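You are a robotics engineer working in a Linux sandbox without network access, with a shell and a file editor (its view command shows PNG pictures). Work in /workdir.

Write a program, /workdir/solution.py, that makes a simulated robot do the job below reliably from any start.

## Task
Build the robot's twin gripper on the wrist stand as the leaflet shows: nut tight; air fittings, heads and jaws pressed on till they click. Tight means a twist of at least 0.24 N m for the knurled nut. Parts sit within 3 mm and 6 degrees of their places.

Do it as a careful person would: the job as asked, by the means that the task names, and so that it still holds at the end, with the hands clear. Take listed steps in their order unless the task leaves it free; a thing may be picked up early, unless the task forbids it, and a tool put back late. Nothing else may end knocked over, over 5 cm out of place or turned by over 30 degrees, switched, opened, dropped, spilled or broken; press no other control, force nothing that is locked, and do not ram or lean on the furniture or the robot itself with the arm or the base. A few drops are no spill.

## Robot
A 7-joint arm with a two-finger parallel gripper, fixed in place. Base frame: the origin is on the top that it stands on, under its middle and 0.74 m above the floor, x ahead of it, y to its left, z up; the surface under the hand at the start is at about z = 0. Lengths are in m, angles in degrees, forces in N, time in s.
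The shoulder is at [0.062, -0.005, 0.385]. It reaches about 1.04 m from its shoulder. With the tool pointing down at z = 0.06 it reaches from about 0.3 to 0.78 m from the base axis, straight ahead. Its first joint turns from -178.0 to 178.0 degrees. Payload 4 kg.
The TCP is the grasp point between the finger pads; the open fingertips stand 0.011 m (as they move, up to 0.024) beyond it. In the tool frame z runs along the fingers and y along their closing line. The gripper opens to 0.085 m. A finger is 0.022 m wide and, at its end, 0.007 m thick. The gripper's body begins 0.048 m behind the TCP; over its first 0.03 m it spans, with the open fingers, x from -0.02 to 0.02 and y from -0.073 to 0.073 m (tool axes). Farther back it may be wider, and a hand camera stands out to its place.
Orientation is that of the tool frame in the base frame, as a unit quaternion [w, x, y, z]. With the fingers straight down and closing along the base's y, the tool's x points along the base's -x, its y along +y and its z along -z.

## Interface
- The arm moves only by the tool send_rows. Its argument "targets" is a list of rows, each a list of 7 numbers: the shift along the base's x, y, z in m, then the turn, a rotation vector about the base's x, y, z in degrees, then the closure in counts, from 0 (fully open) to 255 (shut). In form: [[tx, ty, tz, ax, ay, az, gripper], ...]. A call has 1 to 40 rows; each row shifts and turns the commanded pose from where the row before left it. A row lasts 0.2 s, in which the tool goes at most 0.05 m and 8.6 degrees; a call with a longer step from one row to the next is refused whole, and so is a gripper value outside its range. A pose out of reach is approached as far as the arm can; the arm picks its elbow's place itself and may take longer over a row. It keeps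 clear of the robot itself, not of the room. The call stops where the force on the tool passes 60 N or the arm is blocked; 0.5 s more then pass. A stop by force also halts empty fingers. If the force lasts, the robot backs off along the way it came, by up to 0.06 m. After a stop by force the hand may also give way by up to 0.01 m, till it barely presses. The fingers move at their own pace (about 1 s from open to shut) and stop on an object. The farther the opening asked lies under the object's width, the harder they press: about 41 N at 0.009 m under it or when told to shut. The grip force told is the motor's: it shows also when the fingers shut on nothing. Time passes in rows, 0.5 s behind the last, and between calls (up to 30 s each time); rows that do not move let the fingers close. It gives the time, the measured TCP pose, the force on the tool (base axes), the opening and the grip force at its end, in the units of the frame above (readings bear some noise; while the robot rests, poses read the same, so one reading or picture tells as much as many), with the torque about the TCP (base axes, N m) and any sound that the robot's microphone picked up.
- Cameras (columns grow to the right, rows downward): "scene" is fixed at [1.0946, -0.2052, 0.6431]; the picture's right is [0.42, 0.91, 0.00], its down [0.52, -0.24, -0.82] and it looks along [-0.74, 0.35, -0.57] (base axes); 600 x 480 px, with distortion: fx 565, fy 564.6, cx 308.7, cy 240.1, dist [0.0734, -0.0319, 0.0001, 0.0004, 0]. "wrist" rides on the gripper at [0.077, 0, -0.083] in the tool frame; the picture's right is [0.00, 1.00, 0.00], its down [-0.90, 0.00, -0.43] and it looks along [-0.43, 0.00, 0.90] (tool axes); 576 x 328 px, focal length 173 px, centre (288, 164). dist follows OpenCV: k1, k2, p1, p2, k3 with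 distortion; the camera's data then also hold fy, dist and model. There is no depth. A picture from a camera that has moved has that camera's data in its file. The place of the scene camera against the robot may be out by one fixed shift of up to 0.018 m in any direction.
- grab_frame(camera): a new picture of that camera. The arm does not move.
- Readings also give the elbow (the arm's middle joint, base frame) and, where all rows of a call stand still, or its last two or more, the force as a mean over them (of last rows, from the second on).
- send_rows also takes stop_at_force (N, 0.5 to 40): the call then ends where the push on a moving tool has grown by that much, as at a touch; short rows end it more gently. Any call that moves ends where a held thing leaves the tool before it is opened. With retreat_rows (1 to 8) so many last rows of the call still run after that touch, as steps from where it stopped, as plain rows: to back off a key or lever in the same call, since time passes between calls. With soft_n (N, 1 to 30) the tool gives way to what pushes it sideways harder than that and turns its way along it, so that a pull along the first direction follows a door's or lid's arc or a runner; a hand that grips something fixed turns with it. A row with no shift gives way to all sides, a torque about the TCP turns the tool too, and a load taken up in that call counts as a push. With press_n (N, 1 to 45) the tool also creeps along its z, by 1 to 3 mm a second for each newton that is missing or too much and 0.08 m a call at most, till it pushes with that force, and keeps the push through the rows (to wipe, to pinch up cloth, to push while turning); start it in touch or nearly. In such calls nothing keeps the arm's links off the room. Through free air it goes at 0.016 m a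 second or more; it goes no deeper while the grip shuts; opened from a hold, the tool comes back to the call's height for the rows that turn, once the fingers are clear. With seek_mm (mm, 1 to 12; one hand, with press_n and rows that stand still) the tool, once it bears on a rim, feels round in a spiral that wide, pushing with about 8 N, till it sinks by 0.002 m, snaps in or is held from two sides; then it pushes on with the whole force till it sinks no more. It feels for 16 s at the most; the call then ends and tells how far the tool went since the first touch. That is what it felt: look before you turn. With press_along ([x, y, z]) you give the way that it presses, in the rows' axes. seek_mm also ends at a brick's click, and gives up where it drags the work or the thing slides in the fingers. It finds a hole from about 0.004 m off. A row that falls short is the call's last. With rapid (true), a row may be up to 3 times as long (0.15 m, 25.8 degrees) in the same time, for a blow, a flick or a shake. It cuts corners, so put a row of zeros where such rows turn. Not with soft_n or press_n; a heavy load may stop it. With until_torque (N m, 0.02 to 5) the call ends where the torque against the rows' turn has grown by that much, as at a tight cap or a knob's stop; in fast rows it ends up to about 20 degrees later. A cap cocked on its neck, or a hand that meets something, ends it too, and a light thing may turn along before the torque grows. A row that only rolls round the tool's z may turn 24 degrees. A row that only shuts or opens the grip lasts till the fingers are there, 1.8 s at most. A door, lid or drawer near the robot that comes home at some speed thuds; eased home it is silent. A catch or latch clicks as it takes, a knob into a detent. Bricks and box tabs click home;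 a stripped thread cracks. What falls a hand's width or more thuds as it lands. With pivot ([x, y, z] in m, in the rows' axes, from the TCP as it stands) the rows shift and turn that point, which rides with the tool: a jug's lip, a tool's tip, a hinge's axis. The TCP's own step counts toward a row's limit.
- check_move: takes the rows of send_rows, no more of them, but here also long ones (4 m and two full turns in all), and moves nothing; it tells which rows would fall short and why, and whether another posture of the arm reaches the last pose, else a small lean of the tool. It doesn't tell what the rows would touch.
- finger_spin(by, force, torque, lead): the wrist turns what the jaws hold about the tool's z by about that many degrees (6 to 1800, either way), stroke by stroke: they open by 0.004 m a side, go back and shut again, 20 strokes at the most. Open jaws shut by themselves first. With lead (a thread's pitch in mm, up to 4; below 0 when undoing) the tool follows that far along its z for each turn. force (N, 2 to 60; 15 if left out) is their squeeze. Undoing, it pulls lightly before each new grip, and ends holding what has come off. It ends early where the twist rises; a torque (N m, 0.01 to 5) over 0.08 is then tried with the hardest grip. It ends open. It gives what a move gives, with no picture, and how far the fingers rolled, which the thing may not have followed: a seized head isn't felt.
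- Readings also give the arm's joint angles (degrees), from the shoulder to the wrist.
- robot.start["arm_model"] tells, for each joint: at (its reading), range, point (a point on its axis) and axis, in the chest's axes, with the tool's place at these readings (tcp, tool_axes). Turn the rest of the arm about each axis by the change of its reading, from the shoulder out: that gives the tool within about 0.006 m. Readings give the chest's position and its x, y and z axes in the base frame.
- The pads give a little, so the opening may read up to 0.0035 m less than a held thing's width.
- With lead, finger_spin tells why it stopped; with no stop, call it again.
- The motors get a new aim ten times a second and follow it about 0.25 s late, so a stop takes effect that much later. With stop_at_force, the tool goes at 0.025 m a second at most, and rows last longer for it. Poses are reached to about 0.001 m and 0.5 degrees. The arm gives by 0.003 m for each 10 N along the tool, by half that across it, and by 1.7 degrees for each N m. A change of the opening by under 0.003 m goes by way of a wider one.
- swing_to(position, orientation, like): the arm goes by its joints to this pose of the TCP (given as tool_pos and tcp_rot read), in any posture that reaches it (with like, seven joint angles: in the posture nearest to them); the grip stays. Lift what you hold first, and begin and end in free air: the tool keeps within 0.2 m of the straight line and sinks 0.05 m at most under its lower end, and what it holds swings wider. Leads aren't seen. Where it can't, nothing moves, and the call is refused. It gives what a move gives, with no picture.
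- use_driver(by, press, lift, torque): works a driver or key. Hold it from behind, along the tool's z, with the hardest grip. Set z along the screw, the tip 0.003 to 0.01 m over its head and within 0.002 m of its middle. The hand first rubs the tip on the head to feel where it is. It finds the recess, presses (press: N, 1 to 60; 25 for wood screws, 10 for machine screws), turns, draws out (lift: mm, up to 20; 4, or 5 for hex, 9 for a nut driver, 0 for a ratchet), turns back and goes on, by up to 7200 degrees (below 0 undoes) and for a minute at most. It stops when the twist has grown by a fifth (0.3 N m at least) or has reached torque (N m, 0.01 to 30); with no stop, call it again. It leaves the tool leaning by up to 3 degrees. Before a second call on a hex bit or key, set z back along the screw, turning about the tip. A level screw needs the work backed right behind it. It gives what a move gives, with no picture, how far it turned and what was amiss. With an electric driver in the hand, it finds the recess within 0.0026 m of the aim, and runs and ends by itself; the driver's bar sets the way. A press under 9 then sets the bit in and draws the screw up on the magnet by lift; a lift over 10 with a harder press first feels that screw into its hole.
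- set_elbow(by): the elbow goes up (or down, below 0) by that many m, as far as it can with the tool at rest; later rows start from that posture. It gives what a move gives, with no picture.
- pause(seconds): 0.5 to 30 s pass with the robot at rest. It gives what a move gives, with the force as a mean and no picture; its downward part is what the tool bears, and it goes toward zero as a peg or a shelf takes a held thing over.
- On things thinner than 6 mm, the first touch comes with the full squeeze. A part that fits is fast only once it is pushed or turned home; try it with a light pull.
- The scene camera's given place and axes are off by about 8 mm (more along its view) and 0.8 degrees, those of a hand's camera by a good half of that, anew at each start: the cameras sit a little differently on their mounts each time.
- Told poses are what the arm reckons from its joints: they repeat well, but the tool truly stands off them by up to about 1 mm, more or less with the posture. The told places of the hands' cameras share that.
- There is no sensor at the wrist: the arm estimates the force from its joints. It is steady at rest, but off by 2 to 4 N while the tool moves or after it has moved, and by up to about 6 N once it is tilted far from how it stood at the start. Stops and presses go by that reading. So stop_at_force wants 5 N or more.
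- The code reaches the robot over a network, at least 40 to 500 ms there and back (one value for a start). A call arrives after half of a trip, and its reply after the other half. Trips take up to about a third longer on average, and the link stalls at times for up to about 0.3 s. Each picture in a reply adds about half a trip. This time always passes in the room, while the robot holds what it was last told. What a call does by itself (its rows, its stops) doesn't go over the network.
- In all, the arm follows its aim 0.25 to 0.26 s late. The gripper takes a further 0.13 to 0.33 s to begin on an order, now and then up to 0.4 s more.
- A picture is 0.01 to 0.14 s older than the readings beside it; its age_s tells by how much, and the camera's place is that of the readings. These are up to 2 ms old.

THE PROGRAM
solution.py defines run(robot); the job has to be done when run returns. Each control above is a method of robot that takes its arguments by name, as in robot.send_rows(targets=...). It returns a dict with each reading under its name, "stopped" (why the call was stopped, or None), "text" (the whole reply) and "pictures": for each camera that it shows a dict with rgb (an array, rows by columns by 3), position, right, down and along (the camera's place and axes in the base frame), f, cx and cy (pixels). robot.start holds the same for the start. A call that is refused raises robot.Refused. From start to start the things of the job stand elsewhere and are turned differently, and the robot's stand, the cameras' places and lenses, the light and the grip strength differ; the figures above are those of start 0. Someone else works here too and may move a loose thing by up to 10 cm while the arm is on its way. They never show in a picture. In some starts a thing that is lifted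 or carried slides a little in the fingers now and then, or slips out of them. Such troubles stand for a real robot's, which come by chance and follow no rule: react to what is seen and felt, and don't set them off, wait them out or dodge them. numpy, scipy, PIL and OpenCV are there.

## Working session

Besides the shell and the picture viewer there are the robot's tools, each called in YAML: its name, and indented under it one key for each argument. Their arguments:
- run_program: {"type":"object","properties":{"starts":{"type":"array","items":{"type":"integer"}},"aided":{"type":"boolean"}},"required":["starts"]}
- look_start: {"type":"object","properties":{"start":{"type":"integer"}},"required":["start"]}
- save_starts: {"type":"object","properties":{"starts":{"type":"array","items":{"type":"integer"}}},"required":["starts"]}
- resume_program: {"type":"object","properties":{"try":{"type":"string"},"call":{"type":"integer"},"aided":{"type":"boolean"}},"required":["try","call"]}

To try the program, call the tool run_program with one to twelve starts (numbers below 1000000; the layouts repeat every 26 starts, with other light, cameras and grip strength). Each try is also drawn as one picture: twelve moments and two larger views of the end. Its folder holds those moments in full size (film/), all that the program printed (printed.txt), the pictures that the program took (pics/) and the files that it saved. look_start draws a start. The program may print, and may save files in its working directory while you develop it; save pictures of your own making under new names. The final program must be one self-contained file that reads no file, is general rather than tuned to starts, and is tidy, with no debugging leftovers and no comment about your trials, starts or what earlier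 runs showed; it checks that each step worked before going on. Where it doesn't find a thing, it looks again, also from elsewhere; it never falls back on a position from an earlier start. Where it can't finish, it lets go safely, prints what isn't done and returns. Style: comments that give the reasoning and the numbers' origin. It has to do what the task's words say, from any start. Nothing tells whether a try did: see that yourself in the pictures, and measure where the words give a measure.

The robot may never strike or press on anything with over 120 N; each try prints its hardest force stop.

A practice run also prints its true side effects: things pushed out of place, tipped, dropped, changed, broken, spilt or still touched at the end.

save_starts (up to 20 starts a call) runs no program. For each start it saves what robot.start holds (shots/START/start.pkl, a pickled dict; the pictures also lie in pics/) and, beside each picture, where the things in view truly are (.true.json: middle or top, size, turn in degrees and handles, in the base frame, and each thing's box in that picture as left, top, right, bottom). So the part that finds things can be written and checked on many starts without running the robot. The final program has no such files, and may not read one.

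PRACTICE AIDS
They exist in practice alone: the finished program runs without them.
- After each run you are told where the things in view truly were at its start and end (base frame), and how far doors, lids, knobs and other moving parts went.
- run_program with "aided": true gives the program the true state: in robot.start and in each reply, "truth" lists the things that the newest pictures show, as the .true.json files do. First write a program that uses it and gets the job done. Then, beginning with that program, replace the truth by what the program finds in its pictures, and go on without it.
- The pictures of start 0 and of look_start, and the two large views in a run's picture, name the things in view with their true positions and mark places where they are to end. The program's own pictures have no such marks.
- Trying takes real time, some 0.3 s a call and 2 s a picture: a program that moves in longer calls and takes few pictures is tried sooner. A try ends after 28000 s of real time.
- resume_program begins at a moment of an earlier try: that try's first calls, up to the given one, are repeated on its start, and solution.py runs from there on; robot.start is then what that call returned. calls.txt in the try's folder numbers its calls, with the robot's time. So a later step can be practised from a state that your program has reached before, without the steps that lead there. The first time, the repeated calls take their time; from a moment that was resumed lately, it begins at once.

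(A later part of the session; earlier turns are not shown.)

```bash
cd /workdir
cp -r src v/src_ctx7_start; cat src/60_room.py src/65_holds.py
```

```text
# ------------------------------------------------------------------- paths

MARGIN = 0.02           # kept from all things on the way; the arm cuts corners by up to half that
SPIN_LIMIT = 155        # the last joint ends at about 175


@dataclass
class Body:
    """What moves with the tool: the hand at some opening, and perhaps a part in it."""
    opening: float
    load: Shape = None
    load_pose: np.ndarray = None        # in the tool frame

    @cached_property
    def cloud(self):
        points = hand(self.opening).cloud
        if self.load is None:
            return points
        return np.vstack([points, moved(self.load_pose, self.load.cloud[::7])])


class Room:
    """The free space as it is known now: points on all things, and a map of their heights."""
    CELL = 0.005

    def __init__(self, world, *but):
        self.wall, self.table = world.wall, world.table
        # The hand travels over any loose part (55 mm), even one that has been moved. But where
        # the whole table is known, a part is carried low, so that it can't fall far.
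        self.floors = 0.075, 0.065 if world.missing() else 0.03
        self.points = np.float32(np.vstack([moved(thing.pose, thing.kind.shape.cloud)
                                            for thing in world.known(*but)]))
        heights = np.zeros((round(2 * MAP_RANGE / self.CELL),) * 2, np.float32)
        np.maximum.at(heights, grid_cells(self.points, self.CELL), self.points[:, 2] + MARGIN)
        size = 2 * round(MARGIN / self.CELL) + 1
        self.heights = cv2.dilate(heights, cv2.getStructuringElement(cv2.MORPH_ELLIPSE,
                                                                     (size, size)))
        # The arm keeps its links clear of its own mount, but it doesn't know of the leaflet.
        card = moved(world.leaflet.pose, LEAFLET.shape.cloud)
        self.tall = card[card[:, 2] > 0.15][::9]

    def from_wall(self, points):
        return -(points @ self.wall[:3] + self.wall[3])

    def lift(self, pose, body):
        """How much higher the tool has to be to pass over everything here."""
        points = moved(pose, body.cloud)
        heights = self.heights[grid_cells(points, self.CELL)]
        return (np.maximum(heights, self.floors[body.load is not None]) - points[:, 2]).max()

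    def gap(self, pose, solid):
        """The least distance from a solid at this pose to any thing, up to MARGIN."""
        points = moved(np.float32(inverse(pose)), self.points)
        low, high = solid.corners.min(0) - MARGIN, solid.corners.max(0) + MARGIN
        for axis in (1, 0, 2):
            points = points[(points[:, axis] > low[axis]) & (points[:, axis] < high[axis])]
        return min(solid.gaps(points).min(initial=MARGIN),
                   self.from_wall(moved(pose, solid.corners)).min())

    def reaches(self, pose):
        """Whether the arm gets there with its links (46 mm in radius) clear of the room."""
        links = elbow_and_wrist(pose)
        if links is None:
            return False
        elbow, wrist = links
        # The elbow may be out by 0.1 m before it is raised again; behind the robot is its post.
        if (self.from_wall(elbow) < 0.15 or self.from_wall(wrist) < 0.08
                or abs(bearing(wrist - SHOULDER)) > 130):
            return False
        for a, b in ((SHOULDER, elbow), (elbow, wrist)):
            along = np.clip((self.tall - a) @ (b - a) / norm(b - a) ** 2, 0, 1)
            if norm(self.tall - a - along[:, None] * (b - a), axis=1).min() < 0.07:
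                return False
        return True

    def way_out(self, pose, body, least=0.002, directions=None):
        """Poses on a straight way from here into the open, and the hand's narrowest gap on it.

        The way is None where the hand would come nearer than `least` to anything, or the
        part in it nearer than it is at first.
        """
        back = -pose[:3, 2]
        if directions is None:
            directions = [back] if back[2] > 0.99 else [back, UP, back * [1, 1, 0.3]]
        loaded = body.load is not None
        leeway = min(self.gap(pose @ body.load_pose, body.load) - MM, least) if loaded else 0
        for direction in directions:
            way, narrowest = [], MARGIN
            for distance in np.arange(0, 0.35, 0.012):
                way.append(nudged(pose, direction / norm(direction) * distance))
                if not self.reaches(way[-1]):
                    break
                narrowest = min(narrowest, self.gap(way[-1], hand(body.opening)))
                if narrowest < least or (
                        loaded and self.gap(way[-1] @ body.load_pose, body.load) < leeway):
                    break
                if self.lift(way[-1], body) <= 0:
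                    return way, narrowest
        return None, 0

    def route(self, start, goal, body):
        """Poses between two stances in the open that arch over all things; None if none do."""
        # How far the hand's outermost points go for a change of 1 in each term of a stance.
        length = np.abs(goal - start) @ [0.012, 1, 1, 0.005, 0.005, 0.002]
        shares = np.linspace(0, 1, int(length / MARGIN) + 8)
        best = None
        for bow in (0, -0.08, 0.08, -0.16, 0.16):
            stances = start + shares[:, None] * (goal - start)
            stances[:, 1] += bow * np.sin(np.pi * shares)
            lifts = np.array([max(self.lift(pose_of(stance), body), 0) for stance in stances])
            # Once up it stays up till the last thing is passed, and it climbs a step early.
            lifts = np.maximum.reduce([lifts, np.r_[lifts[1:], 0], np.r_[0, lifts[:-1]]])
            needed = stances[:, 2] + lifts
            stances[:, 2] = np.minimum(np.maximum.accumulate(needed),
                                       np.maximum.accumulate(needed[::-1])[::-1])
            poses = [pose_of(stance) for stance in stances]
            cost = lifts.max() + abs(bow) / 2
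            if body.load is not None:
                # A part is kept well over the table.
                inland = inside(self.table, np.array(poses)[:, :3, 3])
                cost += 5 * max(min(inland[0], inland[-1], 0.15) - inland.min(), 0)
            if (best is None or cost < best[0]) and all(
                    self.reaches(pose) and self.from_wall(moved(pose, body.cloud)).min() > 0.01
                    for pose in poses[1:-1]):
                best = cost, poses + [pose_of(goal)]
                if cost < 0.12:
                    break

    def free_spots(self, table, stand):
        """Points of the table in easy reach with room to put a part down, the best first."""
        points = table_grid(table, 0.02)
        reach = norm(points[:, :2] - SHOULDER[:2], axis=1)
        points = points[(reach > 0.34) & (reach < 0.66) & (inside(table, points) > 0.05)]
        room = cv2.distanceTransform(np.uint8(self.heights == 0), cv2.DIST_L2, 5) * self.CELL
        # The finished gripper will stand over the table this far from the stand's middle.
        beyond = np.abs(moved(inverse(stand), points)[:, :2]) - (0.15, 0.07)
        room = np.minimum.reduce([room[grid_cells(points, self.CELL)], inside(table, points),
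                                  norm(np.maximum(beyond, 0), axis=1)])
        merit = (np.minimum(room, 0.09) - norm(points - stand[:3, 3], axis=1) / 25
                 - np.maximum(norm(points[:, :2] - SHOULDER[:2], axis=1) - 0.58, 0) / 3)
        spots = []
        for point in points[np.argsort(-merit)]:
            if len(spots) < 4 and all(norm(point - spot) > 0.06 for spot in spots):
                spots.append(point)
        return spots


# ------------------------------------------------------------------ grasps

LOOK_OFF = 0.06         # the last look at a part is taken from this far before the grasp
RELEASE = 0.006         # how much wider than a part the fingers open to let it go
STEEPEST = 62           # lean of the tool; beyond it the palm or the camera meets the table


@dataclass
class Hold:
    """A way to have a part in the hand."""
    grip: Grip
    frame: np.ndarray       # the grip's frame in the part's: it closes along y
    tool: np.ndarray        # the tool's pose in the grip's frame
    cost: float

    def body(self, kind, opening=None):
        return Body(opening or self.grip.width * MM, kind.shape, inverse(self.frame @ self.tool))


def lean_of(pose):
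    return angle_of(-pose[2, 2])


@lru_cache(maxsize=None)
def place_pads(grip, tilt, floors):
    """The best few poses of the tool in the grip's frame, each with how poorly it holds.

    The tool leans by `tilt` about the closing line. Each floor (a, b, c) keeps the
    fingertips to a x + b z > c, in mm.
    """
    axes = turn("y", tilt) @ POINTING_DOWN
    across, along = axes[::2, 0], axes[::2, 2]
    tips = np.stack(np.meshgrid(np.arange(-30.0, 31), np.arange(-30.0, 60, 0.5)), -1)
    tips = tips.reshape(-1, 2)
    spare = np.min([tips @ floor[:2] - 11 * abs(across @ floor[:2]) - floor[2]
                    for floor in floors], axis=0)
    tips, spare = tips[spare >= 0], spare[spare >= 0]
    heights = np.arange(grip.low + 0.5, grip.high)
    sideways, depth = ((tips @ axis)[:, None] - heights * axis[1] for axis in (across, along))
    # A pad is 22 mm wide. Its rim counts less, as the aim may be 2 mm out, and so does its
    # root, where a load makes the fingers curl. This gives how many mm of the axis it covers.
    cover = (np.clip((11 - np.abs(sideways)) / 4, 0, 1) * np.clip(depth / 3, 0, 1)
             * np.clip((28 - depth) / 8, 0, 1)).sum(1)
    merit = (cover - np.abs(sideways.mean(1)) / 20 + np.minimum(spare, 4) / 3) * (cover > 3)
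    result = []
    while len(result) < 5 and merit.max(initial=0) > 0:
        best = merit.argmax()
        result.append((shift(tips[best, 0] * MM, 0, tips[best, 1] * MM) @ axes
                       @ shift(z=-fingertip(grip.width * MM)), 8 / cover[best] + len(result)))
        merit[norm(tips - tips[best], axis=1) < 6] = 0
    return result


def resting(kind, frame, pitch):
    """The pose of a grip's frame, pitched about its y, when the part rests on the table."""
    pose = turn("y", pitch)
    return shift(z=-moved(pose @ inverse(frame), kind.shape.corners)[:, 2].min()) @ pose


def holds_for(part, grip, pitch, seat):
    """The holds by which a part can be taken where it is and set down, the easiest first.

    It is to be set down with the grip's frame pitched by `pitch`, on its seat or the table.
    """
    kind, result = part.kind, []
    ground = max(moved(part.pose, kind.shape.corners)[:, 2].min(), 0)
    tilts = np.arange(-180, 180, 5)
    pointing = np.array([(turn("y", tilt) @ POINTING_DOWN)[:3, 2] for tilt in tilts])
    for twin in kind.twins(reversed_too=True):
        frame = twin @ grip.frame
        here, there = shift(z=-ground) @ part.pose @ frame, resting(kind, frame, pitch)
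        # On a closing line steeper than 35 degrees, one finger would have to go under it.
        if abs(here[2, 1]) > 0.57 or (grip.frame[2, 2] < 0.5 and here[2, 2] < 0.8):
            continue
        floors = [(0, 1, max(kind.sunk + 2, grip.free_below) if seat else grip.free_below)]
        for pose in (here, there):
            low = 1.5 - pose[2, 3] / MM + abs(pose[2, 1]) * (grip.width / 2 + 15)
            floors.append((round(pose[2, 0], 2), round(pose[2, 2], 2), round(low, 1)))
        leans = angle_of(-pointing @ np.transpose([here[2, :3], there[2, :3]]))
        for tilt, lean in zip(tilts, leans):
            if lean.max() <= STEEPEST and not (seat and lean[1] > 40):
                # The push on the seat asks more of a grip, and of a leaning tool, than the table.
                cost = grip.cost * (1 + seat) + ((lean / (40, 20 if seat else 40)) ** 2).sum()
                result += [Hold(grip, frame, tool, cost + poor)
                           for tool, poor in place_pads(grip, int(tilt), tuple(floors))]
    return sorted(result, key=lambda hold: hold.cost)


def pose_cost(room, pose, body, wanted_gap, directions=None):
    """How awkward a tool pose is, and the way out of it; infinite where it can't be had."""
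    spin = abs(stance_of(pose)[5])
    if spin > SPIN_LIMIT or pose[2, 2] > 0 or moved(pose, hand(body.opening).corners)[:, 2].min() < MM:
        return np.inf, None
    way, gap = room.way_out(pose, body, wanted_gap / 3, directions)
    if way is None:
        return np.inf, None
    span = norm(elbow_and_wrist(pose)[1] - SHOULDER)
    strain = max(span - 0.70, 0.29 - span, 0) / 0.02
    return 4 * max(1 - gap / wanted_gap, 0) + (spin / SPIN_LIMIT) ** 4 + strain, way


def best_release(room, kind, hold, goals, spin):
    """The cost and the pose of the best of these poses for a held part, coming from a spin."""
    body = hold.body(kind, hold.grip.width * MM + RELEASE)
    tools = [goal @ hold.frame @ hold.tool for goal, _ in goals]
    costs = [extra + abs(stance_of(tool)[5] - spin) / 200 for tool, (_, extra) in zip(tools, goals)]
    best = np.inf, None
    for index in np.argsort(costs):
        if costs[index] >= best[0]:
            break
        cost = costs[index] + pose_cost(room, tools[index], body, 0.003, [UP])[0]
        if cost < best[0]:
            best = cost, goals[index][0]
    return best


def table_goals(room, world, kind, frame, pitch):
    """Poses, each with a cost, for a part put down on a free spot with its grip so pitched."""
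    rest = resting(kind, frame, pitch) @ inverse(frame)
    rest[:2, 3] -= moved(rest, kind.shape.middle)[:2]
    goals = [(shift(*spot) @ turn("z", yaw) @ rest, rank / 2)
             for rank, spot in enumerate(room.free_spots(world.table, world.stand.pose))
             for yaw in range(0, 360, 20)]
    return [goal for goal in goals if room.gap(goal[0], kind.shape) > 0.012]


def seat_goals(world, part):
    return [(world.seat_of(part) @ twin, 0) for twin in part.kind.twins(reversed_too=True)]


@dataclass
class Plan:
    cost: float
    hold: Hold = None               # None if there is no way
    opening: float = None           # on the way in
    way_in: np.ndarray = None       # from the part back to where the hand comes from
    pitch: float = None             # how the grip's frame is to be pitched at the end
    to_seat: bool = None


def ends_for(part, aside):
    """What may be done with a part in one go, the best first: (detour, grip, pitch).

    A detour by the table costs 6, and as much again for each that must follow it.
    """
    kind, ends = part.kind, []
    for grip, pitch in itertools.product(kind.grips, (0, 90, -90, 180)):
        upright = round((turn("y", pitch) @ inverse(grip.frame))[2, 2])
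        if upright == 1 and not aside:
            ends.append((0, grip, pitch))
        if pitch == 0 or (grip.frame[2, 2] > 0.5 and SIDE in kind.falls):
            ends.append((12 - 6 * upright, grip, pitch))
    return sorted(ends, key=lambda end: end[0] + end[1].cost)


def plan_grasp(world, part, spin, aside=False, limit=np.inf):
    """The best way to take a part: straight to its seat, or else first to a better place.

    With `aside` it is only to be put on a free spot. Ways that cost over `limit` aren't sought.
    """
    kind, best = part.kind, Plan(limit)
    with_it, without = Room(world), Room(world, part)
    for detour, grip, pitch in ends_for(part, aside):
        releases = {}
        for hold in holds_for(part, grip, pitch, not detour) if detour < best.cost else ():
            pose = part.pose @ hold.frame @ hold.tool
            cost = detour + hold.cost + abs(stance_of(pose)[5] - spin) / 400 + sum(
                4 for tried in part.tries if norm(step_between(tried, pose)[1]) < 20)
            # All twins of a hold end alike, so the release is worked out once for them.
            key = hold.tool.round(4).tobytes()
            if cost + releases.get(key, 0) >= best.cost:
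                continue
            # The fingers come in 8 mm from the part on either side, or 4 mm in a tight spot.
            options = []
            for spare, wanted_gap, extra in ((0.016, 0.006, 0), (0.008, 0.005, 1)):
                opening = min(grip.width * MM + spare, FULL_OPENING)
                awkward, way = pose_cost(with_it, pose, Body(opening), wanted_gap)
                options.append((cost + awkward + extra, opening, way))
                if awkward < 2:
                    break
            cost, opening, way = min(options, key=lambda option: option[0])
            if cost >= best.cost:
                continue
            if key not in releases:
                goals = (table_goals(without, world, kind, hold.frame, pitch) if detour
                         else seat_goals(world, part))
                releases[key] = best_release(without, kind, hold, goals, 0)[0]
            if cost + releases[key] < best.cost and without.way_out(pose, hold.body(kind))[0]:
                back = (way[-1] - way[0])[:3, 3] / norm((way[-1] - way[0])[:3, 3])
                eye = (nudged(pose, back * LOOK_OFF) @ CAMERA_MOUNT)[:3, 3]
                cost += releases[key] + 2 * world.hides(part, eye)
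                if cost < best.cost:
                    best = Plan(cost, hold, opening, back, pitch, not detour)
    return best


def hemmed_in(world, spin):
    """The loose parts near the stand that would be awkward to take once the assembly grows."""
    future, result = world.imagined(), []
    for part, double in zip(world.parts, future.parts):
        if (part.pose is not None and not part.seated and part.base is not STAND
                and norm(part.middle - world.stand.middle) < 0.32
                and plan_grasp(future, double, spin, limit=8).hold is None):
            result.append(part)
        double.pose = world.seat_of(part)
    return result


def place_for(world, part, hold, pitch, spin):
    """Where to put a held part down, such that it can be taken further from there."""
    room, future = Room(world, part), world.imagined()
    double = future.parts[world.parts.index(part)]
    goals, options = table_goals(room, world, part.kind, hold.frame, pitch), []
    while len(options) < 6:
        cost, double.pose = best_release(room, part.kind, hold, goals, spin)
        if double.pose is None:
            break
        # A free spot leaves room for any upright part, but a lying one needs a leaning hand.
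        upright = part.kind.is_upright(double.pose)
        further = 0 if upright else plan_grasp(future, double, 0, limit=25).cost
        options.append((cost + further, double.pose))
        if further < 14:
            break
        goals = [goal for goal in goals if goal[0][:3, 2] @ double.pose[:3, 2] < 0.8]
    return min(options, key=lambda option: option[0], default=(0, None))[1]
```

```bash
cd /workdir; cat src/70_scout.py
```

```text
# ------------------------------------------------------ moving and looking

class Scout:
    """Takes the hand about the table without touching anything, and finds things."""

    def __init__(self, robot):
        self.robot = robot
        self.arm, self.world = Arm(robot), World()
        self.held, self.in_hand = None, None        # a part, and its pose in the tool frame

    def body(self):
        if self.held:
            return Body(self.arm.opening, self.held.kind.shape, self.in_hand)
        return Body(self.arm.opening)

    def room(self):
        return Room(self.world, self.held)

    def view(self):
        picture = self.robot.grab_frame(camera="wrist")["pictures"]["wrist"]
        if self.held:
            self.held.pose = self.arm.pose @ self.in_hand
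        return View(picture, self.world.camera, self.arm.pose, self.arm.opening)

    def look(self):
        view = self.view()
        self.world.add_view(view)
        return view

    def check_hold(self):
        """Notices when the part has left the fingers, which then shut on nothing."""
        if self.held and (self.arm.opening < 0.006 or "left the tool" in self.arm.text):
            part, self.held = self.held, None
            part.pose = self.arm.pose @ self.in_hand
            self.world.forget(part)
            # Till they are opened, the robot would stop any move on account of it.
            self.arm.set_opening(self.arm.opening + RELEASE)
            raise Trouble(f"the {part.kind.name} slipped out of the fingers")

    def glide(self, poses, in_the_open=True):
        """Goes along poses in free air: at 0.2 m/s, or 0.12 m/s with a part in the hand."""
        stride, swing = (0.024, 6) if self.held else (0.04, 8)
        # After each 50 degrees or so that the tool has turned, the posture is mended.
        stances = np.array([stance_of(pose)[3:] for pose in [self.arm.aim] + poses])
        turned = np.cumsum(np.abs(wrapped(np.diff(stances, axis=0))) @ [2, 0, 1])
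        legs = np.minimum(turned / (turned[-1] + 1e-6), 0.999) * np.ceil(turned[-1] / 60) // 1
        for leg in np.unique(legs):
            stopped = self.arm.move([pose for pose, its in zip(poses, legs) if its == leg],
                                    stride, swing)
            self.check_hold()
            if stopped:
                raise Trouble(f"the arm was stopped on its way: {stopped}")
            self.arm.trust_readings()
            if in_the_open:
                self.arm.mend_posture()
                self.check_hold()

    def way_out(self, room, body):
        here = self.arm.aim
        # The hand may be touching something now; then it only has to get no deeper.
        least = min(room.gap(here, hand(body.opening)) - MM, 0.002)
        return (room.way_out(here, body, least, [UP, -here[:3, 2], -here[:3, 2] * [1, 1, 0.3]])[0]
                or [here, nudged(here, UP * max(room.lift(here, body), 0))])

    def back_off(self):
        """Takes the hand straight out into the open."""
        self.glide(self.way_out(self.room(), self.body()))

    def travel(self, goal, direction=None):
        """Takes the tool to a pose: out into the open, over all things, and in again.

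        If a direction is given, the hand comes in from there.
        """
        room, body = self.room(), self.body()
        way_out = self.way_out(room, body)
        way_in = room.way_out(goal, body, MM, None if direction is None else [direction])[0]
        route = way_in and room.route(self.arm.stance(way_out[-1]), stance_of(way_in[-1]), body)
        if not route:
            raise Trouble("there is no free way to where the hand has to go")
        self.glide(way_out + route)
        if len(way_in) > 1:
            self.glide(way_in[::-1], in_the_open=False)

    def survey(self):
        """Finds the leaflet and the stand, calibrates the camera, and finds all the rest."""
        world = self.world
        self.arm.mend_posture()
        for heading in self.safe_headings():
            spins = np.array([135, 45, -45, -135]) * np.sign(self.arm.stance(self.arm.aim)[5] + 0.1)
            for spin in spins:
                start = self.arm.stance(self.arm.aim)
                # At this height the fingertips clear the leaflet, the tallest thing, by 50 mm.
                goal = np.array([heading, 0.42, 0.33, 0, 0, spin])
                self.glide([pose_of(start + (goal - start) * share)
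                            for share in np.linspace(0, 1, 30)])
                self.look()
            world.find_leaflet()
            world.recognise([world.stand])
            if world.leaflet.pose is not None and world.stand.pose is not None:
                break
        else:
            raise Stuck("the leaflet or the wrist stand is nowhere to be seen")
        self.calibrate(spins[::-1])
        world.place_wall()
        world.recognise(world.missing())
        self.search(world.missing())

    def safe_headings(self):
        """Headings that keep the hand deep inside the table, and so far from the wall."""
        pictures = self.robot.start["pictures"]
        scene = pictures["scene"]
        pose = shift(*scene["position"])
        pose[:3, :3] = np.transpose([scene["right"], scene["down"], scene["along"]])
        bare = colour_bins(cv2.GaussianBlur(scene["rgb"].astype(np.float32), (0, 0), 1))[2]
        self.world.add_view(View(pictures["wrist"], self.world.camera, self.arm.pose,
                                 self.arm.opening))
        # The scene camera's place is a few cm out, which is good enough for this alone.
        table = ConvexHull(np.vstack([self.world.table_corners, table_points(
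            bare, scene["f"], np.array([scene["cx"], scene["cy"]]), pose)])).equations
        best = max(range(-120, 121, 3),
                   key=lambda heading: inside(table, pose_of([heading, 0.42, 0, 0, 0, 0])[:3, 3]))
        return best, best - 15, best + 15

    def calibrate(self, spins):
        """Looks at the stand from four sides, close up, to learn where the camera truly is."""
        world = self.world
        world.calibrate(world.views, (8, 6, 4, 3, 2))
        close = []
        room, body = self.room(), self.body()
        stance = stance_of(shift(*world.stand.pose[:2, 3], 0.145) @ POINTING_DOWN)
        for spin, side in zip(spins, (1, -1, -1, 1)):
            # Seen now to the left and now to the right, it also shows how the camera is rolled.
            # With the TCP 30 mm past it, it is halfway up the picture.
            poses = [pose_of(np.append(stance[:5], spin)) @ shift(-0.03, side * aside)
                     for aside in (0.13, -0.13, 0.08, -0.08, 0.04, -0.04, 0)]
            self.travel(next((pose for pose in poses if room.lift(pose, body) <= 0
                              and pose_cost(room, pose, body, 0.015)[0] < 2), poses[-1]))
            close.append(self.look())
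        world.calibrate(world.views, (6, 4, 3, 2))
        world.orient_stand(close)
        share = world.calibrate(world.views, (3, 2, 1.5, 1.5))
        DEBUG("calibrated", share)
        if share < 0.6:
            raise Stuck("the wrist stand doesn't look as it should")

    def search(self, things, fallen=False, looks=12):
        """Looks from place after place until these things are found, or the looks are spent."""
        world = self.world
        # Near the robot the tool leans inward to look under the plate, and far off outward.
        stances = [np.array([heading, distance, height, 0, lean, spin])
                   for heading in range(-120, 121, 15) for spin in range(-135, 136, 45)
                   for distance, height, lean in ((0.36, 0.12, 25), (0.33, 0.16, 0), (0.43, 0.16, 0),
                                                  (0.54, 0.16, 0), (0.66, 0.16, 0), (0.66, 0.16, -35))
                   if inside(world.table, pose_of([heading, distance, 0, 0, lean, 0])[:3, 3]) > 0]
        for count in range(looks):
            things = [thing for thing in things if thing.pose is None]
            if not things:
                return
            points, interest = world.unexplored(things)
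            self.look_from(stances, lambda view, hidden: world.clarity(view, points, hidden) @ interest)
            world.recognise(things + world.missing(), fallen or count >= 3)

    def look_around(self, place):
        """Looks at a place from three sides, close up."""
        world, place = self.world, place * [1, 1, 0] + UP * 0.015
        stances = [stance_of(shift(*place) @ turn("z", side) @ turn("y", lean) @ shift(z=distance)
                             @ turn("z", spin) @ POINTING_DOWN)
                   for side in range(0, 360, 30) for lean in (0, 25, 50)
                   for distance in (0.1, 0.16, 0.24) for spin in (0, 180)]
        points = place + [(x, y, 0) for x, y in itertools.product(np.arange(-3, 4) / 50, repeat=2)]
        interest, sides = np.ones(len(points)), []

        def gain(view, hidden):
            sight = view.pose[:3, 3] - place
            # Views 45 degrees apart tell as much of depth as they do of the rest.
            novelty = min([45] + [angle_of(side @ sight / norm(sight)) for side in sides]) + 5
            return world.clarity(view, points, hidden) @ interest * novelty / norm(sight)

        for _ in range(3):
            view = self.look_from(stances, gain)
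            interest *= 1 - 0.7 * world.clarity(view, points)
            sides.append((view.pose[:3, 3] - place) / norm(view.pose[:3, 3] - place))

    def look_from(self, stances, gain):
        """Looks from the free stance whose view gains the most, for the least way."""
        room, body, here = self.room(), self.body(), self.arm.stance(self.arm.aim)
        sample = self.world.views[-1] if self.world.views else self.look()

        def demerit(stance, hidden=False):
            way = np.abs(stance - here) @ [1 / 100, 1, 0, 1 / 100, 1 / 100, 1 / 300]
            return -gain(sample.imagined_at(pose_of(stance)), hidden) / (1 + way)

        def is_free(stance):
            pose = pose_of(stance)
            return (abs(stance[5]) < SPIN_LIMIT and room.reaches(pose) and room.lift(pose, body) <= 0
                    and room.gap(pose, hand(body.opening)) > 0.015)

        # What things hide takes longer to work out, so it is done for the best few alone.
        best = itertools.islice(filter(is_free, sorted(stances, key=demerit)), 30)
        for stance in sorted(best, key=partial(demerit, hidden=True)):
            if room.route(here, stance, body):
                self.travel(pose_of(stance))
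                return self.look()
        raise Trouble("there is no free place to look from")

    def recover(self, part):
        """Finds a part that has fallen or been moved, or that hasn't been seen at all."""
        world, places = self.world, []
        self.back_off()
        self.arm.set_opening(FULL_OPENING)
        for attempt in range(5):
            place = world.oddest_place(places) if attempt % 3 else part.last_seen
            # It may have been taken for a part of the same colours: the dowels differ in size alone.
            for other in world.parts if attempt == 2 else ():
                if (other.pose is not None and not other.seated and other.kind is not part.kind
                        and other.kind.shape.made_of == part.kind.shape.made_of):
                    world.forget(other)
                    place = other.last_seen
            if place is not None:
                places.append(place)
                self.look_around(place)
                world.recognise_tumbled(part, place)
            self.search([part], fallen=True, looks=4)
            DEBUG("recovered", part, attempt)
            if part.pose is not None:
                return
        raise Stuck(f"the {part.kind.name} is nowhere to be seen")
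```

```bash
cd /workdir; cat src/50_world.py
```

```text
# ------------------------------------------------------------------- world

MAP_RANGE = 1.3         # maps of the table go this far from the robot


def inside(polygon, points):
    """How far the points lie inside a convex outline, given by its sides' equations."""
    return -(points[..., :2] @ polygon[:, :2].T + polygon[:, 2]).max(-1)


def table_points(bare, focal, centre, pose):
    """Where the bare table of a picture lies, as far out as the arm can get."""
    solid = cv2.erode(bare.astype(np.uint8), np.ones((9, 9), np.uint8))
    rows, columns = np.nonzero(solid[::4, ::4])
    rays = np.column_stack([(4 * np.column_stack([columns, rows]) - centre) / focal,
                            np.ones(len(rows))]) @ pose[:3, :3].T
    rays = rays[rays[:, 2] < -0.3 * norm(rays, axis=1)]
    points = (pose[:3, 3] - rays * pose[2, 3] / rays[:, 2:])[:, :2]
    return points[norm(points, axis=1) < MAP_RANGE]


def table_grid(table, step):
    """Points of the table's top within the arm's reach, a step apart."""
    marks = np.arange(-1.1, 1.1, step)
    points = np.stack(np.meshgrid(marks, marks, [0.0]), -1).reshape(-1, 3)
    points = points[norm(points[:, :2] - SHOULDER[:2], axis=1) < 1.04]
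    return points[inside(table, points) > 0]


def grid_cells(points, size):
    """Row and column of points in a map of the table with cells of this size."""
    index = np.clip(np.rint((points[..., :2] + MAP_RANGE) / size), 0, 2 * MAP_RANGE / size - 1)
    return tuple(np.moveaxis(index.astype(int), -1, 0))


def ground_map(things, ceiling):
    """How high these things stand, in cells of 2 mm, without what begins above a ceiling."""
    heights = np.zeros((round(MAP_RANGE / MM),) * 2, np.float32)
    pieces = [moved(thing.pose, hull.points) for thing in things for hull in thing.kind.shape.hulls]
    for corners in sorted(pieces, key=lambda corners: corners[:, 2].max()):
        if corners[:, 2].min() < ceiling:
            outline = np.int32(np.column_stack(grid_cells(corners, 2 * MM)[::-1]))
            cv2.fillConvexPoly(heights, cv2.convexHull(outline), corners[:, 2].max())
    return heights


def strangers(evidence, points):
    """Those of the points just above which the pictures show something not yet known."""
    found = np.zeros(len(points), bool)
    # Of a dowel only the top differs from the table, so two heights are tried.
    for height in (0.010, 0.031):
        raised, votes, total = points + [0, 0, height], 0, 1e-9
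        for one in evidence:
            where, seen = one.locate(raised)
            weight = seen / ((raised - one.view.pose[:3, 3]) ** 2).sum(1) ** 2
            votes, total = votes + weight * one.foreign[where], total + weight
        found |= votes / total > 0.55
    return points[found]


def guesses(kind, attitudes, seeds, evidence, ground=None, samples=60):
    """Poses of a kind over the seeds, one for each place, in the order that its colours suit.

    It is tried at any yaw in each of the attitudes: on the table, or else let down onto a
    map of the ground, and then free to tip as well. At first only a few samples of its
    surface are compared.
    """
    shape, free = kind.shape, float(ground is not None)
    sizes = np.sort(np.ptp(shape.corners, axis=0))
    step = np.clip(sizes[1] / 4, 0.003, 0.025)
    swing = np.clip(np.degrees(step / sizes[2]) * 3, 18 * free, 30)
    seeds = seeds[np.unique(np.rint(seeds[:, :2] / step), axis=0, return_index=True)[1]]

    def ranked(poses, count, keep):
        scores = np.concatenate([match_colours(shape, batch, evidence, count)[0]
                                 for batch in np.array_split(poses, len(poses) // 2000 + 1)])
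        return poses[np.argsort(-scores)[:np.clip((scores > 5).sum(), 1, keep)]]

    def spread(attitude):
        period = kind.period if abs(attitude[2, 2]) > 0.99 else 360
        for yaw in np.arange(0, period, swing):
            poses = np.tile(turn("z", yaw) @ attitude, (len(seeds), 1, 1))
            poses[:, :2, 3] += seeds[:, :2]
            if free:
                points = moved(turn("z", yaw) @ attitude, shape.skin[::len(shape.skin) // 100])
                under = ground[grid_cells(points + seeds[:, None], 2 * MM)]
                poses[:, 2, 3] += np.maximum((under - points[:, 2]).max(1), 0)
            yield poses

    poses = np.vstack([ranked(np.vstack(list(spread(attitude))), samples, 2000 // len(attitudes))
                       for attitude in attitudes])
    poses = ranked(poses, 3 * samples, 2000)
    random = np.random.default_rng(0)
    while len(poses):
        # Each guess is bettered by trying small motions at random, on a shrinking scale.
        best = poses[0]
        for scale in (1, 0.7, 0.5, 0.3, 0.2, 0.1):
            motions = random.normal(0, scale, (50, 6)) * [1, 1, free, free, free, 1]
            middle = moved(best, shape.middle)
            trials = [twist(middle + motion[:3] * step, motion[3:] * swing) @ shift(*-middle) @ best
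                      for motion in motions]
            best = ranked(np.array([best] + trials), 5 * samples, 1)[0]
        yield best
        apart = norm(((poses - poses[0]) @ np.append(shape.middle, 1))[:, :3], axis=1)
        unlike = np.abs(poses[:, :3, 2] @ poses[0, :3, 2]) < 0.8
        poses = poses[(apart > max(shape.radius, 0.03)) | (unlike & bool(free))]


class World:
    """What is known of the table and the things on it, and the pictures it rests on."""

    def __init__(self):
        self.camera = Camera()
        self.views = []
        self.table_corners, self.table = np.zeros((0, 2)), None
        self.wall = None
        self.leaflet, self.stand, self.holder = Thing(LEAFLET), Thing(STAND), Thing(HOLDER)
        self.parts = [Thing(kind, None, base, seat) for kind, base, seat in STEPS]
        self.mount = Thing(MOUNT, np.eye(4))
        self.things = [self.mount, self.leaflet, self.stand, self.holder, *self.parts]

    def imagined(self):
        """A copy in which things can be moved about."""
        world = copy.copy(self)
        world.things = [copy.copy(thing) for thing in self.things]
        world.parts = world.things[-len(self.parts):]
        return world

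    def known(self, *but):
        return [thing for thing in self.things if thing.pose is not None and thing not in but]

    def missing(self):
        return [thing for thing in self.things if thing.pose is None]

    def seat_of(self, part):
        return self.stand.pose @ part.seat

    def base_of(self, part):
        return next(thing for thing in self.things if thing.kind is part.base)

    def is_next(self, part):
        """Whether all the steps before this part's are done."""
        return all(other.done for other in self.parts[:self.parts.index(part)])

    def hides(self, part, eye):
        """Whether anything is between a part and the eye."""
        return any(other.kind.shape.hides(moved(inverse(other.pose), part.middle[None]),
                                          moved(inverse(other.pose), eye))[0]
                   for other in self.known(part))

    def forget(self, thing):
        """The thing isn't where it was, and the pictures so far would mislead."""
        thing.last_seen, thing.pose = thing.middle, None
        thing.seated = thing.done = False
        self.views = []

    def widen_table(self, points):
        points = np.vstack([self.table_corners, points])
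        if len(points) > 3:
            hull = ConvexHull(points)
            self.table_corners, self.table = points[hull.vertices], hull.equations

    def add_view(self, view):
        """Takes a view in; a loose thing that it shows to be gone is forgotten."""
        self.widen_table(table_points(view.bare, view.focal, view.centre, view.pose))

        def contradicts(evidence):
            agreement, judged, facing = match_colours(thing.kind.shape, thing.pose[None],
                                                      [evidence], 200)[:, 0]
            return judged > max(60, facing / 2) and agreement < 0

        # The first test is quick, but takes no account of what may hide the thing.
        rough = self.evidence(view, *self.things)
        for thing in (self.holder, *self.parts):
            if (thing.pose is not None and not thing.seated and contradicts(rough)
                    and contradicts(self.evidence(view, thing))):
                self.forget(thing)
        self.views = self.views[-23:] + [view]

    def evidence(self, view, *but):
        return Evidence(view, Solid([prism(self.table_corners / MM, -1, 0)]), self.known(*but))

    def sightings(self, thing, views, place):
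        """The thing in these views, for fit_edges; `place` turns unknowns into its pose."""
        others = [(other.kind.shape, other.pose) for other in self.known(thing)]
        return [Sighting(view, thing.kind.shape,
                         lambda x, back=inverse(view.pose): back @ place(x), others)
                for view in views]

    def refit(self, thing, pose, views, reaches, doubt=0.004, free=False):
        """The pose moved to fit the edges, and the share that fits. Unless free, it stays level."""
        middle = moved(pose, thing.kind.shape.middle)
        swing = np.degrees(doubt / thing.kind.shape.radius)
        spread = np.repeat([doubt, swing], 3)
        axes = np.eye(6) if free else np.eye(6)[[0, 1, 5]]

        def place(x):
            return twist(middle + x @ axes[:, :3], x @ axes[:, 3:]) @ shift(*-middle) @ pose

        unknowns, share = fit_edges(self.sightings(thing, views, place), axes @ spread, reaches)
        return place(unknowns), share

    def recognise(self, things, fallen=False):
        """Looks for these things on the table in the pictures at hand, upright unless fallen."""
        seeds, found = table_grid(self.table, 0.003), {}
        while wanted := {thing.kind: thing for thing in things[::-1] if thing.pose is None}:
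            evidence = [self.evidence(view) for view in self.views[-9:]]
            seeds = strangers(evidence, seeds)
            if not len(seeds):
                return
            # Guesses are kept from round to round, but all are made anew before giving up.
            if not any(score > 0 for score, _ in found.values()):
                found = {}
            for kind in wanted.keys() - found.keys():
                poses = [pose for rest in kind.rests()[:None if fallen else 1]
                         for pose in itertools.islice(guesses(kind, [rest], seeds, evidence), 3)]
                poses = [other for pose in poses for other in kind.mistakable(pose)]
                found[kind] = self.best_of(wanted[kind], poses, evidence)
            # What explains the most pixels goes first: a small shape can hide in a big thing.
            best = wanted[max(found, key=lambda kind: found[kind][0])]
            score, pose = found.pop(best.kind)
            if score <= 0:
                return
            best.pose = pose
            found = {kind: (score, pose) for kind, (score, pose) in found.items()
                     if norm(moved(pose, kind.shape.middle) - best.middle)
                     > kind.shape.radius + best.kind.shape.radius + 0.02}

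    def recognise_tumbled(self, part, place):
        """Looks around a place for a part that may have fallen onto or against other things."""
        kind = part.kind
        self.recognise([part] + self.missing(), fallen=True)
        flat, part.pose = part.pose, None
        views = sorted(self.views, key=lambda view: norm(view.pose[:3, 3] - place))[:4]
        evidence = [self.evidence(view) for view in views]
        poses = [nudged(self.seat_of(part), UP * height * MM)
                 for height in range(0, kind.lead_in + 1, 5)]
        things = self.known(self.mount, self.leaflet)
        # It may lie beneath the stand's disc and the bar, which begin 42 mm up, or on top.
        for ceiling, lowest in ((0.04, 0), (1, 0.04)):
            ground = ground_map(things, ceiling)
            away = cv2.distanceTransform(np.uint8(ground <= lowest), cv2.DIST_L2, 3) * 2 * MM
            seeds = table_grid(self.table, 0.003)
            cells = grid_cells(seeds, 2 * MM)
            seeds[:, 2] = ground[cells]
            seeds = strangers(evidence, seeds[(away[cells] < kind.shape.radius)
                                              & (norm((seeds - place)[:, :2], axis=1) < 0.2)])
            if len(seeds):
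                poses += [other for pose in itertools.islice(
                    guesses(kind, kind.attitudes(), seeds, evidence, ground), 6)
                          for other in kind.mistakable(pose)]
        score, pose = self.best_of(part, poses, evidence, free=True)
        # A pose that is free to tip always fits a little better.
        if flat is not None and self.best_of(part, [flat], evidence)[0] >= 0.85 * score:
            part.pose = flat
        elif score > 0:
            part.pose = kind.rolled_level(pose)

    def oddest_place(self, but):
        """Where the most is seen that isn't accounted for, away from these places; or None."""
        points = strangers([self.evidence(view) for view in self.views],
                           table_grid(self.table, 0.005))
        points = points[cdist(points, np.reshape(but, (-1, 3)) * [1, 1, 0]).min(1, initial=1) > 0.08]
        return points[(cdist(points, points) < 0.015).sum(1).argmax()] if len(points) else None

    def best_of(self, thing, poses, evidence, free=False, least_share=0.6):
        """Fits guesses to the edges. Returns the best one's score, 0 if none holds, and pose."""
        return max((self.judge(thing, pose, evidence, free, least_share) for pose in poses),
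                   key=lambda verdict: verdict[0])

    def judge(self, thing, pose, evidence, free, least_share):
        shape = thing.kind.shape
        sums = np.array([match_colours(shape, pose[None], [one], 300)[:, 0] for one in evidence])
        if sums[:, 0].sum() < max(0.1 * sums[:, 1].sum(), 5):
            return 0, pose
        best = [evidence[i] for i in np.argsort(-sums[:, 1])[:4 if free else 2] if sums[i, 1] > 0]
        pose, share = self.refit(thing, pose, [one.view for one in best],
                                 (6, 4, 3, 2, 1.5) if free else (4, 2.5, 1.5), free=free)
        agreement, judged, _ = match_colours(shape, pose[None], evidence, 600)[:, 0]
        in_sight = (sums[:, 1] / sums[:, 2]).max()
        spill = spill_over(shape, pose, best)
        DEBUG(thing, pose, agreement, judged, share, in_sight, spill, self.overlap(thing, pose))
        # Right guesses meet over 0.7 of their edges and wrong ones about half. The two biggest
        # things are found before the camera is calibrated, when it is a few pixels off.
        if thing in (self.leaflet, self.stand):
            good = agreement > max(0.5 * judged, 2500) and share > 0.15 and spill < 0.4
        else:
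            good = (agreement > max(0.25 * judged, 15) and share - spill / 2 > least_share
                    and in_sight > 0.25 and self.overlap(thing, pose) < 3 * MM)
        return agreement * share * good, pose

    def overlap(self, thing, pose):
        """How deep a thing would be in the table or in others; over its seat it has room."""
        shape = thing.kind.shape
        points = moved(pose, shape.skin[::3])
        if thing.seat is not None and norm((pose - self.seat_of(thing))[:2, 3]) < 0.005:
            return 0
        return -min([points[:, 2].min()]
                    + [other.kind.shape.gaps(moved(inverse(other.pose), points)).min()
                       for other in self.known(thing, self.mount, self.leaflet)
                       if norm(other.middle - points[0]) < other.kind.shape.radius + 2 * shape.radius])

    def confirm(self, part, view):
        """Fits a part anew in a close view; failing that, looks for it all over the view."""
        if part.pose is not None:
            # One view tells where a part is on the table, but not how it leans on something.
            free = not part.kind.lies_flat(part.pose)
            views = self.views[-4:] if free else [view]
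            evidence = [self.evidence(one, part) for one in views]
            _, judged, facing = match_colours(part.kind.shape, part.pose[None], evidence[-1:], 300)
            if judged < 0.3 * facing:
                return      # it is hidden from here, so the grasp has to tell
            rough = self.refit(part, part.pose, views, (7, 4), free=free)[0]
            # Where it is expected, it needn't show as many edges as it takes to find it.
            score, pose = self.best_of(part, [part.pose, rough], evidence, free, least_share=0.4)
            if score > 0:
                part.pose = pose
                return
            self.forget(part)
            self.views = [view]
        self.recognise([part])

    def calibrate(self, views, reaches):
        """Fits the camera's place on the tool, and the stand's on the table, to its edges."""
        mount, pose = self.camera.mount, self.stand.pose

        def results(x):
            return mount @ twist(x[:3], x[3:6]), pose @ shift(x[6], x[7]) @ turn("z", x[8])

        def place(x, view):
            new_mount, new_pose = results(x)
            return inverse(view.tool @ new_mount) @ new_pose

        sightings = [Sighting(view, STAND.shape, partial(place, view=view), []) for view in views]
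        # The task gives the camera's error as a good half of 8 mm and 0.8 degrees.
        unknowns, share = fit_edges(sightings, [0.005] * 3 + [0.5] * 3 + [0.008, 0.008, 2], reaches)
        self.camera.mount, self.stand.pose = results(unknowns)
        return share

    def refit_best(self, thing, motions, views, reaches, doubt=0.004):
        """Refits a thing from several poses, and keeps the one that the edges bear out best."""
        thing.pose = max((self.refit(thing, thing.pose @ motion, views, reaches, doubt)
                          for motion in motions), key=lambda fit: fit[1])[0]

    def orient_stand(self, views):
        """Settles the stand's turn: its foot is nearly square, and its two holes nearly alike."""
        self.refit_best(self.stand, [turn("z", degrees) for degrees in range(0, 180, 10)],
                        views, (6, 3, 1.5))
        self.refit_best(self.stand, STAND.twins(), views, (1.5, 1.5))

    def find_leaflet(self):
        """Only its foot shows against the table, so its middle is sought well around that."""
        evidence = [self.evidence(view, self.leaflet) for view in self.views[-9:]]
        seeds = strangers(evidence, table_grid(self.table, 0.02))
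        around = np.array(list(itertools.product((-0.08, 0, 0.08), (-0.08, 0, 0.08), (0,))))
        if len(seeds):
            poses = guesses(LEAFLET, LEAFLET.rests(), (seeds[:, None] + around).reshape(-1, 3),
                            evidence, samples=200)
            poses = [self.refit(self.leaflet, pose, self.views, (12, 8), doubt=0.02)[0]
                     for pose in itertools.islice(poses, 3)]
            score, pose = self.best_of(self.leaflet, poses, evidence)
            if score > 0:
                self.leaflet.pose = pose
                self.place_wall()

    def place_wall(self):
        """The leaflet stands with its back to the wall, a good 20 mm from it."""
        # Its ends look much like the wall, so its colours leave it free to slide along.
        self.refit_best(self.leaflet, [shift(x) for x in np.linspace(-0.15, 0.15, 11)],
                        self.views, (12, 8, 4, 2), doubt=0.02)
        normal = self.leaflet.pose[:3, 1]
        self.wall = np.append(normal, -normal @ moved(self.leaflet.pose, np.array([0, 0.116, 0])))

    def clarity(self, view, points, hidden=True):
        """How likely a view is to give away a part at each of the points.

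        The thin dowel is sure to be recognised from 0.3 m, and hardly from 0.6 m.
        """
        if hidden:
            seen = self.evidence(view).locate(points)[1]
        else:
            # The fingers reach up to about six tenths of the picture's height.
            pixels = view.pixels(moved(inverse(view.pose), points))
            seen = ((pixels > 0) & (pixels < view.size * (1, 0.6))).all(1)
        return seen * np.interp(norm(points - view.pose[:3, 3], axis=1), (0.3, 0.7), (0.9, 0))

    def unexplored(self, things):
        """Points just above the table, and how much a look at each may help to find things."""
        points, interest = table_grid(self.table, 0.02), 0
        for thing in things:
            away = 0 if thing.last_seen is None else norm((points - thing.last_seen)[:, :2], axis=1)
            interest = interest + 0.02 + np.exp(-(away / 0.12) ** 2) * np.ones(len(points))
        # Something that shows but isn't recognised yet is worth a closer look.
        evidence = [self.evidence(view) for view in self.views[-9:]]
        unknown = strangers(evidence, table_grid(self.table, 0.005))
        interest[cdist(points, unknown).min(1, initial=1) < 0.015] *= 4
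        points[:, 2] = 0.015
        for view in self.views:
            interest *= 1 - self.clarity(view, points)
        return points, interest


def DEBUG(*a): pass
```

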